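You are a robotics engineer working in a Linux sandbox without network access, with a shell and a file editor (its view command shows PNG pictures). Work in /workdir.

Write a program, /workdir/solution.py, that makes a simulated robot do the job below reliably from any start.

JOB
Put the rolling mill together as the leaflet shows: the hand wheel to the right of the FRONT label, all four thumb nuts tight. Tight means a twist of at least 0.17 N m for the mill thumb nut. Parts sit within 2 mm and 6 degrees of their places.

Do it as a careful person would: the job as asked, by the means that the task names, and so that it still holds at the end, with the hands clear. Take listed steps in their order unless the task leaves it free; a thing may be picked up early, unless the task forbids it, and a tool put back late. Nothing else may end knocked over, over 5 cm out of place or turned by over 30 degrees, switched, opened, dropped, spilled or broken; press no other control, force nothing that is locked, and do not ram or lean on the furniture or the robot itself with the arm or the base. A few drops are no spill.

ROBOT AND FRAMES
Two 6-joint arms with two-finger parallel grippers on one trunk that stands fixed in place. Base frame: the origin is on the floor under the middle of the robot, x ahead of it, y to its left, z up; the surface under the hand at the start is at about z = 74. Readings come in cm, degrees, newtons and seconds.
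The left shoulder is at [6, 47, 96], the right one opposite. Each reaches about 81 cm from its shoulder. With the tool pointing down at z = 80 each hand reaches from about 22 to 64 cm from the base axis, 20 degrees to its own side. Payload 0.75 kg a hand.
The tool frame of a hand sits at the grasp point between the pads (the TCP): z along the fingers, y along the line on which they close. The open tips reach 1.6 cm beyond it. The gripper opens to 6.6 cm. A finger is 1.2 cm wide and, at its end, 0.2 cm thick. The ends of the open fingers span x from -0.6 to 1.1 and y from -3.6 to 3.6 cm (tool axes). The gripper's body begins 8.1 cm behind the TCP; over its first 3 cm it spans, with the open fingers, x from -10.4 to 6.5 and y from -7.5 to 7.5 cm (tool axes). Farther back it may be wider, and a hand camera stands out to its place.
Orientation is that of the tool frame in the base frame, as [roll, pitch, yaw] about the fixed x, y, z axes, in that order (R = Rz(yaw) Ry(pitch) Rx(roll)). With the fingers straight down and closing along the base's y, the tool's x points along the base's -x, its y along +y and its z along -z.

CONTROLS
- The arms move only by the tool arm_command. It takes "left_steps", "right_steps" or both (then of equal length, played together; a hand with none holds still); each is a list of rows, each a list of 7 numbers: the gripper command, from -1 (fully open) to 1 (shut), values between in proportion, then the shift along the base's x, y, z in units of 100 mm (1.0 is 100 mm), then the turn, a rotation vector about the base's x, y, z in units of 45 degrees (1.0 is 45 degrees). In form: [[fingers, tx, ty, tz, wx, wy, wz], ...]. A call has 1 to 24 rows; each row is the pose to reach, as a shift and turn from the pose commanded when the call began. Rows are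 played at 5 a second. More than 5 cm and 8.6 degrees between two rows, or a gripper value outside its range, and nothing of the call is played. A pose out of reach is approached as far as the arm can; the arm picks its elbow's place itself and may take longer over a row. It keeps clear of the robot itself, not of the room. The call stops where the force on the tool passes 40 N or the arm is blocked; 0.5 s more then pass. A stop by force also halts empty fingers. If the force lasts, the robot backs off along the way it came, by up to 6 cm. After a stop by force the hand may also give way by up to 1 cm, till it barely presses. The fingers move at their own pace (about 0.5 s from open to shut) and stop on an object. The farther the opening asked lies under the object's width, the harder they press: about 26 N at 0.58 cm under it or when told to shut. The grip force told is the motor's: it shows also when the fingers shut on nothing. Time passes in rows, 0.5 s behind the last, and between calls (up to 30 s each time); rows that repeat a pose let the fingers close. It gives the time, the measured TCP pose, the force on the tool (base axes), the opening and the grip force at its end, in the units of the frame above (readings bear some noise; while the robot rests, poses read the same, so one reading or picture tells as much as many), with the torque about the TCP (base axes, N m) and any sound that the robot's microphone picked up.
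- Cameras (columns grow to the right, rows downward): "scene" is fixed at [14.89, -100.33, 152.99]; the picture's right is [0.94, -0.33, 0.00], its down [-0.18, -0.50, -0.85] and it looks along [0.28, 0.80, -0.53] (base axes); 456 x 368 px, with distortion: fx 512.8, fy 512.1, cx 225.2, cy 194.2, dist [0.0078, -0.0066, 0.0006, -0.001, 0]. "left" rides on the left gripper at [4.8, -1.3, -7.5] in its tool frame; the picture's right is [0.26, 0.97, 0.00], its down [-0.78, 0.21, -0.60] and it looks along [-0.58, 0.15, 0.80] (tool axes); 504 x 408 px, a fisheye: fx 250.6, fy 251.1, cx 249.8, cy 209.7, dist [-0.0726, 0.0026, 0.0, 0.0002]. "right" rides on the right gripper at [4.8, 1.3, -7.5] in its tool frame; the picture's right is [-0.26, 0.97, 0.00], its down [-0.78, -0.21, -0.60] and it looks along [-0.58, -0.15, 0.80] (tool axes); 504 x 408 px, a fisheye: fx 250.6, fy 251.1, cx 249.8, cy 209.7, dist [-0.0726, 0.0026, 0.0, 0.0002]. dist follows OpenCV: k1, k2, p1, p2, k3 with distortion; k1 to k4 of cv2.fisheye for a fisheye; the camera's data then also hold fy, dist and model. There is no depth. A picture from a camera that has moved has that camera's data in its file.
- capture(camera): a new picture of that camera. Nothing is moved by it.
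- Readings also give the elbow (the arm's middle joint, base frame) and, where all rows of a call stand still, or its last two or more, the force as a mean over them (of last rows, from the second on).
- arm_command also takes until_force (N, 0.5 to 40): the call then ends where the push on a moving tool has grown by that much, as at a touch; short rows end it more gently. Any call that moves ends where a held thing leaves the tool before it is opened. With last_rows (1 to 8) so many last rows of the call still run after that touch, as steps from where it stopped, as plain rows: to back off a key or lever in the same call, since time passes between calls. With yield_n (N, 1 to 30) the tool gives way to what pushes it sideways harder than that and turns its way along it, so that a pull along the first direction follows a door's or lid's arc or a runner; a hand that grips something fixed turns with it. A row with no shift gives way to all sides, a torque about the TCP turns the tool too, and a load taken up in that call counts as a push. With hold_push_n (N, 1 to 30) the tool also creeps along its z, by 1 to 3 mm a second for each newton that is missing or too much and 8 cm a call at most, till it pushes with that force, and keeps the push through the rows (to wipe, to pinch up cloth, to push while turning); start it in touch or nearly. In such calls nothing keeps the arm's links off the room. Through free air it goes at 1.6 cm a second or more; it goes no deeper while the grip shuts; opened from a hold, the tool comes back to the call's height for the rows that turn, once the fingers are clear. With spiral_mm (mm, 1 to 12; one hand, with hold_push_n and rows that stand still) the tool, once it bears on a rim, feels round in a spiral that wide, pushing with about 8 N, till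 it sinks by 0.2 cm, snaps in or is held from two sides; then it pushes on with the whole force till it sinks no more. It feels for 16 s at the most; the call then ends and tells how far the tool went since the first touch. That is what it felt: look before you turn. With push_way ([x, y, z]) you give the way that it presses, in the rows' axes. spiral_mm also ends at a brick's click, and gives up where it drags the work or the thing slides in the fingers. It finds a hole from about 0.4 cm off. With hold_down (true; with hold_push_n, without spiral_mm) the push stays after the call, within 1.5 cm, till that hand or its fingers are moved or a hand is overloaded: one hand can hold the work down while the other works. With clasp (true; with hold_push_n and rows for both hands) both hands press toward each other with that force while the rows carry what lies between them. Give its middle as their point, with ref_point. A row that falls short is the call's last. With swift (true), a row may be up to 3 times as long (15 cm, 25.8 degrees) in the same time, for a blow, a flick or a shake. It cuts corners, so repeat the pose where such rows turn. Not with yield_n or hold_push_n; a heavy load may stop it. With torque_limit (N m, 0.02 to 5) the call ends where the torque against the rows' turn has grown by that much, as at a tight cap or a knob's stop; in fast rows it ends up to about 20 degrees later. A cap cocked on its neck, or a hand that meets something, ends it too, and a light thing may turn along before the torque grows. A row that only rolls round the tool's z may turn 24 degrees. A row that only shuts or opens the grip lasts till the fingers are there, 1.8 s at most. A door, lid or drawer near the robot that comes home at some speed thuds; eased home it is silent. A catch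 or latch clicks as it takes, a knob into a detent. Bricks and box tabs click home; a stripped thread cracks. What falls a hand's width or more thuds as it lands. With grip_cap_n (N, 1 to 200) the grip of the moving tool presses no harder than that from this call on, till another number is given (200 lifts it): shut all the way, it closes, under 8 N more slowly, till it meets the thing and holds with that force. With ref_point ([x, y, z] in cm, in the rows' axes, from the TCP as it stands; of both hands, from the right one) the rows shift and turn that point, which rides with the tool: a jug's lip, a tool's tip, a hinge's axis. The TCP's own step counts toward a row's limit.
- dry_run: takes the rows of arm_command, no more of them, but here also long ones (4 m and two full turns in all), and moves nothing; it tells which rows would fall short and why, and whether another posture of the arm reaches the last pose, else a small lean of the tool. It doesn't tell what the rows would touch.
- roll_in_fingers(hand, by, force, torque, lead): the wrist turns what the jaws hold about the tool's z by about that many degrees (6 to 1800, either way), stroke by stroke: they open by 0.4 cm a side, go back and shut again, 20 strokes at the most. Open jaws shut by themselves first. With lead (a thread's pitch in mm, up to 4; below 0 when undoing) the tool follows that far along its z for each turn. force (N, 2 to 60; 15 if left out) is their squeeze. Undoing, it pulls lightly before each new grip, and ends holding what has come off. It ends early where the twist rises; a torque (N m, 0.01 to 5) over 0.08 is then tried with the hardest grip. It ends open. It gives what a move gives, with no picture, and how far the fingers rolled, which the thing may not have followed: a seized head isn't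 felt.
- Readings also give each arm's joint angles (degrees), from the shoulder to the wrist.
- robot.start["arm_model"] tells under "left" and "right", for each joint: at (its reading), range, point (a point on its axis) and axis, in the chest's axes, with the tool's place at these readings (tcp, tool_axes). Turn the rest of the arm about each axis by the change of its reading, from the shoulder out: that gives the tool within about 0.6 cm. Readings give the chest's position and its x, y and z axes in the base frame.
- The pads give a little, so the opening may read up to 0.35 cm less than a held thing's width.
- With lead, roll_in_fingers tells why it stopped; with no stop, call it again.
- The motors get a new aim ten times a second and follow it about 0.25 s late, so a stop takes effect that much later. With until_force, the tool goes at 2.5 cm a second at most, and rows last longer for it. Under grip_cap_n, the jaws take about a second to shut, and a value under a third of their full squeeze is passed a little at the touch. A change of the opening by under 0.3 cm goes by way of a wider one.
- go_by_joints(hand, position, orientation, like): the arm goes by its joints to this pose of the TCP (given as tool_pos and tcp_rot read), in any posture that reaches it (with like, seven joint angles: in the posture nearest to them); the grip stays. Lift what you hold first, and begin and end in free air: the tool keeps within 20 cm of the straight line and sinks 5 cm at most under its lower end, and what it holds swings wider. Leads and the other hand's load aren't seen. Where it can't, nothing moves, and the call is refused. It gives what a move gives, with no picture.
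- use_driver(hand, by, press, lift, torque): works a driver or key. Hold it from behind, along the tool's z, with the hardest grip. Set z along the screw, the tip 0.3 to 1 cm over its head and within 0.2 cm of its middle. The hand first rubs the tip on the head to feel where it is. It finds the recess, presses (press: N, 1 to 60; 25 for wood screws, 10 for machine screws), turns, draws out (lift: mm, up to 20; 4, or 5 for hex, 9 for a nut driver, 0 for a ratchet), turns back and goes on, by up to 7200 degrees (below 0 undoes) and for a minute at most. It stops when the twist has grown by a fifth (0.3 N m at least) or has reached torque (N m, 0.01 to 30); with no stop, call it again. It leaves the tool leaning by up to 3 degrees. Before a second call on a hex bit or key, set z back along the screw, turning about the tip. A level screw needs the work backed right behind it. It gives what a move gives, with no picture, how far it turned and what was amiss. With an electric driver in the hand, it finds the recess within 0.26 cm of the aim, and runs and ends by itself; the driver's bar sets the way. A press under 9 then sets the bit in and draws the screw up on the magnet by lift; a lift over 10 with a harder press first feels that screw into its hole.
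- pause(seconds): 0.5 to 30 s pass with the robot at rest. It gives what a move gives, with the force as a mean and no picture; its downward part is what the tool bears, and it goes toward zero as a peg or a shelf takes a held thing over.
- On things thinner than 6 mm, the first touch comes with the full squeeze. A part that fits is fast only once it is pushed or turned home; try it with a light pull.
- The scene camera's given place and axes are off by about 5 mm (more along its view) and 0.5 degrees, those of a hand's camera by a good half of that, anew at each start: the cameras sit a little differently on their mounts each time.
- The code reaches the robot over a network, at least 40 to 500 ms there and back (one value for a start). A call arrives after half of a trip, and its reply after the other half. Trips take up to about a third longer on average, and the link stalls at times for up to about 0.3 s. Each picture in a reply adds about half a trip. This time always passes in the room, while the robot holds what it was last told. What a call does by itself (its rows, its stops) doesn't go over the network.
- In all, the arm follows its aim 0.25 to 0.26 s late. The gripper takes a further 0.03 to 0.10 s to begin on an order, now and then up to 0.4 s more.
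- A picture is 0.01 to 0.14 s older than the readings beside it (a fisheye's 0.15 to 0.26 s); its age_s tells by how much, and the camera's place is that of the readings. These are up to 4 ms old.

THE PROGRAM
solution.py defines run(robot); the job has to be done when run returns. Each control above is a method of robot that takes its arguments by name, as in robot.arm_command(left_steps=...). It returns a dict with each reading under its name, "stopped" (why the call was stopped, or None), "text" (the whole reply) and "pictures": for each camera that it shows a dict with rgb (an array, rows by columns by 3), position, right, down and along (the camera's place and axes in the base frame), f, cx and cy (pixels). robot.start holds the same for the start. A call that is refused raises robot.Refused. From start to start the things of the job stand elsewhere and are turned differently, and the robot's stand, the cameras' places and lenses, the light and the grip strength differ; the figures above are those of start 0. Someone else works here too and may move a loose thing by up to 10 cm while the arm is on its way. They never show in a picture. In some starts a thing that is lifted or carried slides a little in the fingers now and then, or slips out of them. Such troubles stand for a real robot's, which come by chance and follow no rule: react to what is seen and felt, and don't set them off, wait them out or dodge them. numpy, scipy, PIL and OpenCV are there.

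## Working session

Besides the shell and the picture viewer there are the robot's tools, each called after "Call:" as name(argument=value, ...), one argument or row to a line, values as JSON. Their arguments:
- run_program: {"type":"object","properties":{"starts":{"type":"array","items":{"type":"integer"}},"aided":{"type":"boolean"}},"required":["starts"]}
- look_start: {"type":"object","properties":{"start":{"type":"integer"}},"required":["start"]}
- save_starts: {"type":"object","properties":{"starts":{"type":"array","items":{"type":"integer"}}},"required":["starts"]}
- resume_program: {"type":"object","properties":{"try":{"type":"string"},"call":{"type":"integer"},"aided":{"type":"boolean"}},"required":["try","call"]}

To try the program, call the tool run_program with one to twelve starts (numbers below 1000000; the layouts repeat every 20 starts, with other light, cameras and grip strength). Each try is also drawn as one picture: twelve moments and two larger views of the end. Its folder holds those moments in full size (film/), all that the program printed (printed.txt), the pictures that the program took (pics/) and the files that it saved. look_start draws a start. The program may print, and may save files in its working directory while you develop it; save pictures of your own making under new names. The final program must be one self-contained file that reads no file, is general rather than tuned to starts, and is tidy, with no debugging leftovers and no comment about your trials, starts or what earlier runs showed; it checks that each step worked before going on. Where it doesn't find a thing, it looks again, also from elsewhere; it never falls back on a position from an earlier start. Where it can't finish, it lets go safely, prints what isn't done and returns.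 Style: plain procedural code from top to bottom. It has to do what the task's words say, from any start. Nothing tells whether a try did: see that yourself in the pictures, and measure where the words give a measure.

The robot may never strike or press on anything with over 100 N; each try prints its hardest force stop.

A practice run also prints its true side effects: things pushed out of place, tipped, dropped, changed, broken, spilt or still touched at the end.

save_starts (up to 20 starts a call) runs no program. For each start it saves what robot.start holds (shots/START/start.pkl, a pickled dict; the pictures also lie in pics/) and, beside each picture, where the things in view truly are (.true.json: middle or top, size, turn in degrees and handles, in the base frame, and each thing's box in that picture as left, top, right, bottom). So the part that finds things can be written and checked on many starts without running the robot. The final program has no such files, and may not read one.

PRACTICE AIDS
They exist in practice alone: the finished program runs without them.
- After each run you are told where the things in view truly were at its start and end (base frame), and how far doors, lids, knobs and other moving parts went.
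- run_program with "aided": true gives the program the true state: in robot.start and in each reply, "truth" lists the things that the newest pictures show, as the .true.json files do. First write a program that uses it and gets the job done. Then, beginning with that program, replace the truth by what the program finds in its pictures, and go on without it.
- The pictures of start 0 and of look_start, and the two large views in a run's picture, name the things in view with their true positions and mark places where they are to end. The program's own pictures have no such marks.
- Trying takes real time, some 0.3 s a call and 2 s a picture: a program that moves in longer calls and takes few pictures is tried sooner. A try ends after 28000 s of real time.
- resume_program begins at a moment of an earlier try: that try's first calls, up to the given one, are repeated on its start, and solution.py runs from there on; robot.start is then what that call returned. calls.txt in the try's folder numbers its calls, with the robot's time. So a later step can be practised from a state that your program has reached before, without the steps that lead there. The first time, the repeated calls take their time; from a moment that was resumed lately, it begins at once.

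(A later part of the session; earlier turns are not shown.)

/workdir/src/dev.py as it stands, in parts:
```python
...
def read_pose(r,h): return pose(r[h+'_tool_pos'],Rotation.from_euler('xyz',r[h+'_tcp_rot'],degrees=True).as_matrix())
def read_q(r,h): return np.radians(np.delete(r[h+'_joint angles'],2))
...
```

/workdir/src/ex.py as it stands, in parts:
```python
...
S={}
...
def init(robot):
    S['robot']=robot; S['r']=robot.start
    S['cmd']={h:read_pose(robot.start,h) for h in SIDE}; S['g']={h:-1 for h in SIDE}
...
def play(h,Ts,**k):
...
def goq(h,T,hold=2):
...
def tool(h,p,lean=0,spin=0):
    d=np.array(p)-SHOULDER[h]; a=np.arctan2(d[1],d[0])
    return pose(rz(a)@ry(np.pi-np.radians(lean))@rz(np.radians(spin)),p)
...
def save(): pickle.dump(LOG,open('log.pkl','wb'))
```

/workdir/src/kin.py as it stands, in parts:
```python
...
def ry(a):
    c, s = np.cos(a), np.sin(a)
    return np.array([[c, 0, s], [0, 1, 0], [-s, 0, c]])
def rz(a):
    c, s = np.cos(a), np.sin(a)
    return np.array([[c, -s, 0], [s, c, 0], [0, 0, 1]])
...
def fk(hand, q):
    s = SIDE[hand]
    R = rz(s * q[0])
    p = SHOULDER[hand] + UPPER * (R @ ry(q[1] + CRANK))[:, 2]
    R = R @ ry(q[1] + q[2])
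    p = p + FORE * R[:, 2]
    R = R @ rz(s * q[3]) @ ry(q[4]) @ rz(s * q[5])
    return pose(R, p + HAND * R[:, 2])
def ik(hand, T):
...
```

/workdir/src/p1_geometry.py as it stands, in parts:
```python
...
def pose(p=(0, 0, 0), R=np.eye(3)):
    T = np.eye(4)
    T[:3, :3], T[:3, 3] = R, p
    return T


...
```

```bash
cd /workdir; cat > solution.py <<'E'
import sys,os; sys.path.insert(0,'/workdir/src')
from ex import *
def down(p,yaw=0): return pose(rz(np.radians(yaw))@ry(np.pi),p)
def run(robot):
    init(robot); out=open('out.txt','w')
    def P(*a): print(*a,file=out,flush=True)
    goq('right',tool('right',[30,-25,100]))
    h='left'
    def st(tag):
        r=S['r']; C=S['cmd'][h]; M=read_pose(r,h)
        P(tag,(M[:3,3]-C[:3,3])@rz(-.62),np.degrees(read_q(r,h)-ik(h,C)).round(1),r['clock'])
    p=np.array([49,16,92.]); T=down(p)
    for k,o in enumerate(([-15,0,5],[-15,0,5],[0,20,5],[0,20,5],[-20,-10,3],[-20,-10,3])):
        goq(h,down(p+o,30)); goq(h,T); st('long')
        if k%2: play(h,[T]*10); st('  hold')
    P(robot.dry_run(left_steps=[[-1,0,0,0,0,0,0],[-1,3,0,0,0,0,0]]))
    for k in range(2):
        S['r']=robot.go_by_joints(hand=h,position=p.tolist(),orientation=[180,0,180]); st('gbj')
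    q=ik(h,T)
    for n in (1,4):
        for k in range(12):
            T2=down(p+max(0,k-3)*np.array([0.03,0.03,0])@rz(-.62).T); q=ik(h,T2); o=np.radians([1.5,-2,2.5,2,2,2])
            play(h,[fk(h,q+o)]*3+[fk(h,q+o*(1-i/n)) for i in range(1,n+1)]); P(n,(read_pose(S['r'],h)[:3,3]-p)@rz(-.62),np.degrees(read_q(S['r'],h)))
    save()
E
```

```text
(no output)
```

Call:
run_program(
  starts=[19],
  aided=true,
)

```text
start 19: the program ran to its end; ended at 84 s after 43 calls; force stops 0; side effects: none; picture: runs/009_start19/film.png
truly, at the start (base frame, cm): bronze bearing block middle [58.4, 25.3, 75.6], turned 24.0 degrees; bronze bearing block middle [29.4, 52.8, 74.8], turned 13.0 degrees; hand wheel roller middle [50.4, 38.1, 77.9], turned -90.0 degrees; double bearing block middle [42.3, 41.9, 76.3], turned 130.0 degrees; double bearing block middle [65.7, 29.8, 75.5], turned 163.0 degrees; plain roller middle [57.7, 39.0, 77.9], turned -90.0 degrees; blue bearing cap middle [64.7, 36.8, 75.2], turned -41.0 degrees; blue bearing cap middle [36.7, 39.9, 76.0], turned -44.0 degrees; mill yoke middle [58.0, -5.0, 77.1], turned 37.0 degrees; adjusting gear middle [30.7, -13.2, 75.6], turned 50.0 degrees; adjusting gear middle [41.8, -3.1, 75.8], turned 76.0 degrees; gap handle middle [41.8, -15.6, 76.4], turned -175.0 degrees; mill thumb nut middle [35.0, 24.0, 75.5], turned -90.0 degrees; mill thumb nut middle [36.2, 19.9, 75.5], turned 67.0 degrees; mill thumb nut middle [34.2, 11.8, 75.5], turned -70.0 degrees; mill thumb nut middle [36.2, 3.0, 75.5], turned 131.0 degrees
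truly, at the end (base frame, cm): bronze bearing block middle [58.4, 25.3, 75.6], turned 24.0 degrees; bronze bearing block middle [29.4, 52.8, 74.8], turned 13.0 degrees; hand wheel roller middle [50.4, 38.1, 77.9], turned -90.0 degrees; double bearing block middle [42.3, 41.9, 76.3], turned 130.0 degrees; double bearing block middle [65.7, 29.8, 75.5], turned 163.0 degrees; plain roller middle [57.7, 39.0, 77.9], turned -90.0 degrees; blue bearing cap middle [64.7, 36.8, 75.2], turned -41.0 degrees; blue bearing cap middle [36.7, 39.9, 76.0], turned -44.0 degrees; mill yoke middle [58.0, -5.0, 77.1], turned 37.0 degrees; adjusting gear middle [30.7, -13.2, 75.6], turned 50.0 degrees; adjusting gear middle [41.8, -3.1, 75.8], turned 76.0 degrees; gap handle middle [41.8, -15.6, 76.4], turned -175.0 degrees; mill thumb nut middle [35.0, 24.0, 75.5], turned -90.0 degrees; mill thumb nut middle [36.2, 19.9, 75.5], turned 67.0 degrees; mill thumb nut middle [34.2, 11.8, 75.5], turned -70.0 degrees; mill thumb nut middle [36.2, 3.0, 75.5], turned 131.0 degrees
```

```bash
cd /workdir; cat runs/009*/out.txt | cut -c1-700
```

```text
long [-0.18  0.15 -0.36] [-0.1  0.1  0.4 -0.2 -0.1  0.1] 7.2
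long [-0.51 -0.09 -0.56] [ 0.1 -0.5  1.9 -0.2 -0.9  0.4] 11.3
  hold [-0.47 -0.08 -0.54] [ 0.1 -0.4  1.8 -0.2 -0.8  0.4] 14.0
long [-0.31 -0.01 -0.65] [ 0.   0.   1.2  0.1 -0.6  0.2] 18.9
long [-0.44  0.03 -0.44] [ 0.  -0.4  1.6  0.  -0.7  0.3] 23.9
  hold [-0.4   0.03 -0.42] [ 0.  -0.4  1.5  0.  -0.7  0.3] 26.5
long [-0.15 -0.05 -0.73] [ 0.   0.4  0.6  0.  -0.5  0.2] 31.5
long [ 0.04  0.14 -0.39] [-0.2  0.6 -0.4  0.   0.2  0.3] 36.4
  hold [ 0.07  0.13 -0.36] [-0.2  0.7 -0.5  0.   0.2  0.2] 39.1
{'stopped': None, 'text': 'left hand would fall short: row 2 (row 2: the arm is stretched; short by 23.5 cm and 0.0 degrees; no clear posture reaches the last pose from here)', 'left hand would fall short': 'row 2 (row 2: the arm is stretched; short by 23.5 cm and 0.0 degrees; no clear posture reaches the last pose from here)', 'truth': [{'name': 'bronze bearing block', 'centre': [58.4, 25.3, 75.6], 'size': [2.5, 3.4, 1.6], 'yaw': 24.0, 'tilt': 0, 'foot_top_z': [74.8, 76.4]}, {'name': 'bronze bearing block', 'centre': [29.4, 52.8, 74.8], 'size': [2.5, 3.4, 1.6], 'yaw': 13.0, 'tilt': 0, 'foot_top_z': [74.0, 75.6]}, {'name': 'hand wheel roller', 'centre': [50.4, 38.1, 77.9], 'size': [13.4, 5.6
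gbj [-0.11  0.14 -0.8 ] [-0.1  0.8  0.   0.   0.1  0. ] 40.1
gbj [-0.13  0.14 -0.84] [-0.1  0.8  0.1  0.  -0.   0. ] 41.0
1 [-0.82  0.01 -1.1 ] [35.8 38.3 61.2  0.  82.4 36. ]
1 [-0.57 -0.05 -0.84] [35.9 38.8 59.9  0.  83.2 36.1]
1 [-0.55 -0.27 -0.93] [36.1 38.8 60.   0.  83.  36.2]
1 [-0.82 -0.31 -1.07] [36.1 38.3 61.1  0.2 82.4 36. ]
1 [-0.81 -0.06 -1.18] [35.8 38.4 61.2  0.3 82.4 35.8]
1 [-0.69 -0.15 -1.11] [35.9 38.5 60.9  0.1 82.4 36. ]
1 [-0.85 -0.08 -1.06] [35.8 38.  61.8  0.2 81.9 35.8]
1 [-0.68 -0.32 -0.85] [36.  38.5 60.4  0.3 82.9 36.1]
1 [-0.39 -0.08 -1.08] [35.8 39.3 59.5  0.2 83.1 35.8]
1 [-0.37  0.15 -1.07] [35.6 39.3 59.4  0.2 83.1 35.8]
1 [-0.53 -0.11 -0.81] [35.8 38.8 59.8  0.2 83.1 36. ]
1 [-0.53  0.25 -0.92] [35.4 38.8 60.1  0.2 82.9 35.7]
4 [-0.56 -0.26 -0.79] [36.  38.6 60.1  0.2 82.9 35.9]
4 [-0.47 -0.35 -0.94] [36.1 39.1 59.6  0.1 83.2 35.9]
4 [-0.55 -0.2  -1.05] [35.9 38.8 60.3  0.2 82.6 35.9]
4 [-0.52 -0.32 -0.97] [36.1 38.9 60.   0.  83.  36.1]
4 [-0.55 -0.16 -1.05] [36.  38.9 60.1  0.  82.9 36.1]
4 [-0.67 -0.26 -1.  ] [36.  38.5 60.8  0.2 82.5 35.9]
4 [-0.52 -0.06 -1.09] [35.8 38.9 60.1  0.2 82.8 35.6]
4 [-0.55 -0.23 -0.96] [36.1 38.8 60.1  0.  82.8 35.9]
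4 [-0.43 -0.03 -1.  ] [35.8 39.  59.8  0.2 82.9 35.8]
4 [-0.28  0.07 -1.04] [35.7 39.5 58.9  0.  83.3 35.9]
4 [-0.34 -0.02 -1.  ] [35.7 39.4 59.1  0.2 83.4 35.7]
4 [-0.37  0.03 -0.99] [35.8 39.3 59.3 -0.2 83.2 35.8]
```

```bash
cd /workdir && ls -la . src runs v | head -150
```

```text
.:
total 40
drwxr-xr-x  8 agent agent 4096 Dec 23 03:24 .
drwxr-xr-x 22 root  root  4096 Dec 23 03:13 ..
drwxr-xr-x  2 agent agent 4096 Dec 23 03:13 pics
drwxr-xr-x 13 agent agent 4096 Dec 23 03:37 runs
drwxr-xr-x 22 agent agent 4096 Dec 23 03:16 shots
-rw-r--r--  1 agent agent 1202 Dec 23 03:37 solution.py
drwxr-xr-x  3 agent agent 4096 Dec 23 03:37 src
drwxr-xr-x  3 agent agent 4096 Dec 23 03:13 start0
drwxr-xr-x  2 agent agent 4096 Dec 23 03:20 v

runs:
total 52
drwxr-xr-x 13 agent agent 4096 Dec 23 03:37 .
drwxr-xr-x  8 agent agent 4096 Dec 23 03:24 ..
drwxr-xr-x  3 agent agent 4096 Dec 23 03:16 002_start1
drwxr-xr-x  4 agent agent 4096 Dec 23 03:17 003_start0
drwxr-xr-x  4 agent agent 4096 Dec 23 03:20 004_start19
drwxr-xr-x  4 agent agent 4096 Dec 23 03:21 005_start19
drwxr-xr-x  4 agent agent 4096 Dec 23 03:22 006_start19
drwxr-xr-x  4 agent agent 4096 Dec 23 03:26 007_start114
drwxr-xr-x  4 agent agent 4096 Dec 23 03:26 007_start25
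drwxr-xr-x  4 agent agent 4096 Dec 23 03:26 007_start39
drwxr-xr-x  4 agent agent 4096 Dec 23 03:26 007_start47
drwxr-xr-x  4 agent agent 4096 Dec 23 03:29 008_start19
drwxr-xr-x  4 agent agent 4096 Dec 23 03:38 009_start19

src:
total 1332
drwxr-xr-x 3 agent agent   4096 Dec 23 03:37 .
drwxr-xr-x 8 agent agent   4096 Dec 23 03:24 ..
drwxr-xr-x 2 agent agent   4096 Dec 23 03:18 __pycache__
-rw-r--r-- 1 agent agent   1025 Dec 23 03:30 cam.py
-rw-r--r-- 1 agent agent   2557 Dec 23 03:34 dev.py
-rw-r--r-- 1 agent agent   2029 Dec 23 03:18 ex.py
-rw-r--r-- 1 agent agent   8101 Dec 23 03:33 eyes.pkl
-rw-r--r-- 1 agent agent   3713 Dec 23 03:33 fcal.py
-rw-r--r-- 1 agent agent   2039 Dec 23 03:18 kin.py
-rw-r--r-- 1 agent agent 581850 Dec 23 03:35 m1.pkl
-rw-r--r-- 1 agent agent 688098 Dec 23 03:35 m2.pkl
-rw-r--r-- 1 agent agent   4345 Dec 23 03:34 p1_geometry.py
-rw-r--r-- 1 agent agent   3780 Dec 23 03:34 p2_shapes.py
-rw-r--r-- 1 agent agent   2439 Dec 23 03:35 p2b_dev.py
-rw-r--r-- 1 agent agent   6820 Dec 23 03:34 p3_fit.py
-rw-r--r-- 1 agent agent   1283 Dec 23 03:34 p3a_dev.py
-rw-r--r-- 1 agent agent    932 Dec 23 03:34 t1.py
-rw-r--r-- 1 agent agent    594 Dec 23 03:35 t2.py
-rw-r--r-- 1 agent agent   1613 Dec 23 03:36 t3.py
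-rw-r--r-- 1 agent agent   1228 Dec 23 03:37 t4.py
-rw-r--r-- 1 agent agent    967 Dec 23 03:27 vw.py

v:
total 16592
drwxr-xr-x 2 agent agent    4096 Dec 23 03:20 .
drwxr-xr-x 8 agent agent    4096 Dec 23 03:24 ..
-rw-r--r-- 1 agent agent 2500716 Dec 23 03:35 a.png
-rw-r--r-- 1 agent agent 4390292 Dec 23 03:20 b.png
-rw-r--r-- 1 agent agent 1544604 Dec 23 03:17 s0_left.png
-rw-r--r-- 1 agent agent 1700516 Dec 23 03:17 s0_right.png
-rw-r--r-- 1 agent agent 1638116 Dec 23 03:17 s0_scene.png
-rw-r--r-- 1 agent agent 1586931 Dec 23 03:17 s1_left.png
-rw-r--r-- 1 agent agent 1872800 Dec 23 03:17 s1_right.png
-rw-r--r-- 1 agent agent 1731471 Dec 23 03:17 s1_scene.png
```

```bash
cd /workdir/src && cat p1_geometry.py p2_shapes.py p3_fit.py
```

```text
"""Assembles the rolling mill. Lengths are in cm, angles in radians unless named otherwise.

A pose is a 4 x 4 matrix. The mill's own frame has its origin under the middle of the base plate,
x from the FRONT label to the back and y along the rollers, away from the hand wheel.
"""
import cv2
import numpy as np
from scipy.spatial import ConvexHull
from scipy.spatial.transform import Rotation

# ---------------------------------------------------------------- geometry and kinematics

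DEG = np.pi / 180
X, Y, Z = np.eye(3)
SIDE = {'left': -1.0, 'right': 1.0}
OTHER = {'left': 'right', 'right': 'left'}
SHOULDER = {'left': np.array([6.0, 47.0, 96.0]), 'right': np.array([6.0, -47.0, 96.0])}
UPPER_ARM, FOREARM, HAND, CRANK = 30.58, 29.98, 19.98, 11.31 * DEG
JOINT_LOW = np.array([-170, -100, 24, -150, -100, -172]) * DEG
JOINT_HIGH = np.array([170, 68, 170, 150, 123, 172]) * DEG


def unit(v):
    return v / (np.linalg.norm(v, axis=-1, keepdims=True) + 1e-12)


def length(v):
    return np.linalg.norm(v, axis=-1)


def turn(w):
    """Rotation matrix of a rotation vector."""
    return cv2.Rodrigues(np.array(w, float))[0]


def turn_of(R):
    return Rotation.from_matrix(R).as_rotvec()


def turn_onto(a, b):
    """Shortest rotation that takes direction a to direction b."""
    axis = np.cross(a, b)
    return turn(unit(axis) * np.arctan2(length(axis), np.dot(a, b)))


def pose(p=(0, 0, 0), R=np.eye(3)):
    T = np.eye(4)
    T[:3, :3], T[:3, 3] = R, p
    return T


def spun(w):
    return pose(R=turn(w))


def inv(T):
    return pose(-T[:3, :3].T @ T[:3, 3], T[:3, :3].T)


def apply(T, points):
    return np.asarray(points, float) @ T[:3, :3].T + T[:3, 3]


def step_of(T):
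    return np.r_[T[:3, 3], turn_of(T[:3, :3])]


def stepped(T, step):
    return T @ pose(step[:3], turn(step[3:]))


def heading(v):
    return np.arctan2(v[1], v[0])


def tilt_of(T):
    return np.arccos(np.clip(T[2, 2], -1, 1))


def links(hand, q):
    """Elbow, wrist, the six joint axes and the tool pose at the joint angles q."""
    side, R, axes = SIDE[hand], np.eye(3), []
    for axis, angle in zip((side * Z, Y, Y, side * Z, Y, side * Z), q):
        axes.append(R @ axis)
        R = R @ turn(axis * angle)
        if len(axes) == 2:
            elbow = SHOULDER[hand] + UPPER_ARM * R @ turn(Y * CRANK)[:, 2]
    wrist = elbow + FOREARM * side * axes[3]
    return elbow, wrist, np.array(axes), pose(wrist + HAND * R[:, 2], R)


def forward(hand, q):
    return links(hand, q)[3]


def joints_for(hand, T):
    """Joint angles for a tool pose, elbow up. Out of reach the elbow comes out straight."""
    w = T[:3, 3] - HAND * T[:3, 2] - SHOULDER[hand]
    c = np.clip((w @ w - UPPER_ARM ** 2 - FOREARM ** 2) / (2 * UPPER_ARM * FOREARM), -1, 1)
    bend = np.arccos(c)
    rise = np.arctan2(np.hypot(w[0], w[1]), w[2]) - np.arctan2(FOREARM * np.sin(bend), UPPER_ARM + FOREARM * c)
    M = (turn(Z * heading(w)) @ turn(Y * (rise + bend))).T @ T[:3, :3]
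    side = SIDE[hand]
    return np.array([side * heading(w), rise - CRANK, bend + CRANK, side * heading(M[:, 2]),
                     np.arccos(np.clip(M[2, 2], -1, 1)), side * np.arctan2(M[2, 1], -M[2, 0])])


def project(lens, points):
    """Pixels of points given in a camera's axes."""
    x, y, z = points[..., 0], points[..., 1], points[..., 2]
    k = lens['dist']
    if lens['model'] == 'fisheye':
        r = np.hypot(x, y) + 1e-9
        a = np.arctan2(r, z)
        s = a * (1 + a * a * (k[0] + a * a * (k[1] + a * a * (k[2] + a * a * k[3])))) / r
    else:
        z = np.maximum(z, 1.0)
        rr = np.minimum((x * x + y * y) / (z * z), 1.5)
        s = (1 + rr * (k[0] + rr * k[1])) / z
    return np.stack([lens['f'] * s * x + lens['cx'], lens['fy'] * s * y + lens['cy']], -1)


def rays(lens, pixels):
    """Unit directions, in a camera's axes, through pixels."""
    pixels = np.asarray(pixels, float)
    x, y = (pixels[..., 0] - lens['cx']) / lens['f'], (pixels[..., 1] - lens['cy']) / lens['fy']
    k = lens['dist']
    a = d = np.hypot(x, y) + 1e-9
    for _ in range(10):
        aa = np.minimum(a * a, 2.5)
        a = d / (1 + aa * (k[0] + aa * (k[1] + (aa * (k[2] + aa * k[3]) if lens['model'] == 'fisheye' else 0))))
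    if lens['model'] != 'fisheye':
        a = np.arctan(a)
    return np.stack([np.sin(a) * x / d, np.sin(a) * y / d, np.cos(a)], -1)


# ---------------------------------------------------------------- shapes of the parts
# A shape is a table of edge samples and a list of convex solids, each given by its corners.
# Columns of a sample: core point, tangent, the two face normals, rounding radius, paint.

GREEN, BLUE, BRONZE, BRASS, RED, IRON, STEEL, ANY = range(8)


def samples(points, tangents, first, second, rounding, paint):
    points, tangents, first, second = np.broadcast_arrays(points, tangents, first, second)
    inset = (first + second) / (1 + np.sum(first * second, -1, keepdims=True))
    return np.c_[points - rounding * inset, tangents, first, second, np.tile([rounding, paint], (len(points), 1))]


def edge(a, b, first, second, rounding, paint, spacing=0.22):
    a, b = np.array(a, float), np.array(b, float)
    count = max(1, round(length(b - a) / spacing - 0.513))
    along = (np.arange(count)[:, None] + 0.75) / (count + 0.5)
    return samples(a + along * (b - a), unit(b - a), first, second, rounding, paint)


def ring(x, y, z, radius, facing, rounding, paint, bore=False):
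    """Rim of a round end face that looks up (facing 1) or down (-1), or of a bore in it."""
    a = np.linspace(0, 2 * np.pi, max(12, round(26.1 * radius)), endpoint=False)
    out = np.c_[np.cos(a), np.sin(a), 0 * a]
    return samples(radius * out + [x, y, z], np.cross(Z, out), facing * Z, -out if bore else out, rounding, paint)


def barrel(x, y, low, high, radius, paint):
    """The two outlines of an upright cylinder."""
    return np.vstack([edge((x, y, a), (x, y, b), 0 * Z, 0 * Z, radius, paint) for a, b in ((low, high), (high, low))])


def outline(corners, z, facing, rounding, paint, spacing=0.22):
    """Rim of a level face along corners that run counterclockwise."""
    corners = np.c_[corners, np.full(len(corners), z)]
    return np.vstack([edge(a, b, facing * Z, unit(np.cross(b - a, Z)), rounding, paint, spacing)
                      for a, b in zip(corners, corners[1:])])


def uprights(corners, low, high, rounding, paint, spacing=0.22):
    """The upright edges at the convex corners of a counterclockwise polygon."""
    corners = np.c_[corners, np.zeros(len(corners))]
    out = unit(np.cross(np.roll(corners, -1, 0) - corners, Z))
    return np.vstack([edge(c + low * Z, c + high * Z, m, n, rounding, paint, spacing)
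                      for c, m, n in zip(corners, np.roll(out, 1, 0), out) if np.cross(m, n)[2] > 0.1])


def plate(corners, low, high, rounding, paint, spacing=0.22):
    closed = np.vstack([corners, corners[:1]])
    return np.vstack([outline(closed, high, 1, rounding, paint, spacing),
                      outline(closed, low, -1, rounding, paint, spacing),
                      uprights(corners, low, high, rounding, paint, spacing)])


def moved(T, table):
    R = T[:3, :3].T
    return np.c_[apply(T, table[:, :3]), table[:, 3:6] @ R, table[:, 6:9] @ R, table[:, 9:12] @ R, table[:, 12:]]


def oblong(xs, ys):
    return np.array([(min(xs), min(ys)), (max(xs), min(ys)), (max(xs), max(ys)), (min(xs), max(ys))])


def letter_h(x, y, notch_x, notch_y):
    half = np.array([(x, -y), (x, -notch_y), (notch_x, -notch_y), (notch_x, notch_y), (x, notch_y), (x, y)])
    return np.vstack([half, -half])


def box(xs, ys, zs):
    return np.array([(x, y, z) for x in xs for y in ys for z in zs], float)


def drum(x, y, low, high, radius):
    return np.array([(x + radius * np.cos(a), y + radius * np.sin(a), z)
                     for a in np.linspace(0, 2 * np.pi, 6 if radius < 0.5 else 12, endpoint=False) for z in (low, high)])


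def faces_of(corners):
    return np.unique(ConvexHull(corners).equations.round(4), axis=0)


def shape(edges, solids):
    return {'edges': np.vstack(edges), 'solids': solids, 'faces': [faces_of(s) for s in solids]}


# ---------------------------------------------------------------- fitting shapes to pictures

def finger_solids(gap, margin=0.0):
    """The two fingers as convex solids in the tool frame."""
    blade = [(0.87, 0, 1.5), (-0.12, 0, 1.5), (0.87, 0.21, 1.5), (-0.12, 0.21, 1.5), (-2.72, 0.73, -5.7),
             (-2.72, 2.65, -5.7), (1.95, 0.55, -3.9), (1.95, 2.55, -3.9), (-2.05, 2.55, -3.9), (2.0, 0.73, -5.7),
             (2.0, 2.65, -5.7)]
    heel = [(x, y, z) for x, z in ((1.8, -3.8), (2.65, -4.6), (2.8, -5.2), (2.6, -5.8), (2.0, -8.1), (-2.2, -8.1))
            for y in (0.15 - 0.1 * z, 2.67)]
    parts = [p + margin * np.sign(p - p.mean(0)) * [1, 0.5, 1] for p in (np.array(blade), np.array(heel))]
    return [(p + [0, gap / 2, 0]) * [1, s, 1] for p in parts for s in (1, -1)]


def faces_in(T, faces):
    return [f @ inv(T) for f in faces]


def hidden(points, faces):
    """Which points (camera axes) have one of the convex solids between them and the camera."""
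    planes = np.vstack(faces).astype(np.float32)
    first = np.cumsum([0] + [len(f) for f in faces[:-1]])
    rate = planes[:, :3] @ points.T.astype(np.float32)
    cross = -planes[:, 3:] / np.where(rate == 0, 1e-9, rate)
    enter = np.maximum.reduceat(np.where(rate < 0, cross, 0), first)
    leave = np.minimum.reduceat(np.where(rate >= 0, cross, 1), first)
    return (np.minimum(leave, 1) - np.maximum(enter, 0) > 0.002).any(0)


def cross_rows(a, b):
    return a[:, [1, 2, 0]] * b[:, [2, 0, 1]] - a[:, [2, 0, 1]] * b[:, [1, 2, 0]]


def visible_edges(view, form, T, screens):
    """Edge samples of a shape at T (camera axes) that the view shows, with their pixels and outward normals."""
    e = form['edges']
    sight = unit(e[:, :3] - inv(T)[:3, 3])
    first, second = np.sum(e[:, 6:9] * sight, 1), np.sum(e[:, 9:12] * sight, 1)
    between = unit(e[:, 6:9] + e[:, 9:12])
    across = cross_rows(e[:, 3:6], sight)
    keep = (np.minimum(first, second) <= 0) & (length(across) > 0.2)
    across = unit(across) * np.where(np.sum(across * between, 1) < 0, -1, 1)[:, None]
    crease = np.maximum(first, second) < -0.05
    out = np.where(crease[:, None], between, across)
    points = e[:, :3] + e[:, 12:13] * out
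    seen = apply(T, points)
    pixels = project(view['lens'], seen)
    column, row = np.clip(pixels.round().astype(int), 0, np.array(view['clear'].shape[::-1]) - 1).T
    keep = np.flatnonzero(keep & view['clear'][row, column])
    own = faces_in(T, form['faces'])
    keep = keep[~hidden(apply(T, points[keep] + (0.03 + 0.5 * np.minimum(e[keep, 12:13], 0.1)) * out[keep]), own + screens)]
    along = project(view['lens'], seen[keep] + 0.01 * e[keep, 3:6] @ T[:3, :3].T) - pixels[keep]
    normals = unit(along[:, ::-1] * [1, -1])
    beside = seen[keep] + 0.012 * length(seen[keep])[:, None] * across[keep] @ T[:3, :3].T
    normals *= np.sign(np.sum(normals * (project(view['lens'], beside) - pixels[keep]), 1, keepdims=True))
    return {'points': points[keep], 'pixels': pixels[keep], 'normals': normals, 'paint': e[keep, 13].astype(int),
            'crease': crease[keep], 'rim': ~crease[keep] & ~hidden(4 * beside, own),
            'weight': np.minimum(1, 10 * length(along)), 'index': keep, 'out': out[keep]}


def read_pixels(image, pixels):
    return cv2.remap(image, pixels.astype(np.float32), None, cv2.INTER_LINEAR, borderMode=cv2.BORDER_REPLICATE)


def edge_candidates(view, edges, reach):
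    """For each edge sample: offsets along its normal where the picture has an edge, and how well each suits."""
    offsets = np.arange(-reach - 2, reach + 3.0)
    normals = edges['normals'][:, None]
    line = edges['pixels'][:, None] + offsets[:, None] * normals
    gx, gy = read_pixels(view['gx'], line), read_pixels(view['gy'], line)
    across = length(gx * normals[..., :1] + gy * normals[..., 1:])
    along = length(gy * normals[..., :1] - gx * normals[..., 1:])[:, 2:-2]
    before, here, after = across[:, 1:-3], across[:, 2:-2], across[:, 3:-1]
    where = offsets[2:-2] + np.clip(0.5 * (after - before) / np.maximum(2 * here - before - after, 1e-6), -0.5, 0.5)
    floor = read_pixels(view['floor'], line[:, 2:-2])
    strength = (here >= before) * (here > after) * here ** 2 / (here ** 2 + floor ** 2 + 2 * along ** 2)
    for paint in np.unique(edges['paint']):
        if paint < STEEL:
            rows = edges['paint'] == paint
            share = read_pixels(paint_map(view, paint), line[rows])
            inside, outside = np.maximum(share[:, :-4], share[:, 1:-3]), share[:, 4:]
            suits = np.where(edges['rim'][rows, None], inside * (1 - 0.8 * outside), np.maximum(inside, outside))
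            strength[rows] *= 0.15 + 0.85 * suits
    return where, strength


def edge_rates(lens, T, points, normals):
    """Pixels of the points, and how far a step of the shape in its own axes moves each along its normal."""
    seen = apply(T, points)
    pixels = project(lens, seen)
    shift = np.sum((project(lens, seen[:, None] + 1e-3 * T[:3, :3].T) - pixels[:, None]) * normals[:, None], 2) * 1e3
    return pixels, np.c_[shift, cross_rows(points, shift)]


def fit(view, form, guess, slack, screens=(), reaches=(6, 3, 2), start=None):
    """Fits a shape's edges to a view. guess is its pose in camera axes, slack the covariance of that guess.

    Returns the pose, the share of its edges that the picture bears out, their number and the covariance."""
    T, prior = guess if start is None else start, np.linalg.inv(slack)
    result = {'pose': T, 'score': 0.0, 'count': 0.0, 'slack': slack}
    for reach in reaches:
        edges = visible_edges(view, form, T, view['fingers'] + list(screens))
        if len(edges['points']) < 8:
            return result
        where, strength = edge_candidates(view, edges, reach + 1)
        for spread in np.array([0.6, 0.45, 0.35]) * reach:
            pixels, J = edge_rates(view['lens'], T, edges['points'], edges['normals'])
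            miss = where - np.sum((pixels - edges['pixels']) * edges['normals'], 1)[:, None]
            pull = strength * np.exp(-0.5 * (miss / spread) ** 2)
            weight = edges['weight'] * pull.max(1) / max(spread, 0.7) ** 2
            miss = np.sum(pull ** 2 * miss, 1) / (np.sum(pull ** 2, 1) + 1e-12)
            H = J.T @ (J * weight[:, None]) + prior
            T = stepped(T, np.linalg.solve(H, J.T @ (weight * miss) - prior @ step_of(inv(guess) @ T)))
        count = edges['weight'].sum()
        result = {'pose': T, 'score': edges['weight'] @ pull.max(1) / (count + 3), 'count': count,
                  'slack': np.linalg.inv(H), 'edges': edges, 'miss': miss + np.sum((pixels - edges['pixels']) * edges['normals'], 1), 'pull': pull.max(1)}
    return result


def slack_of(shift, angle):
    return np.diag(np.r_[np.broadcast_to(shift, 3), np.broadcast_to(angle, 3) * DEG] ** 2)
```

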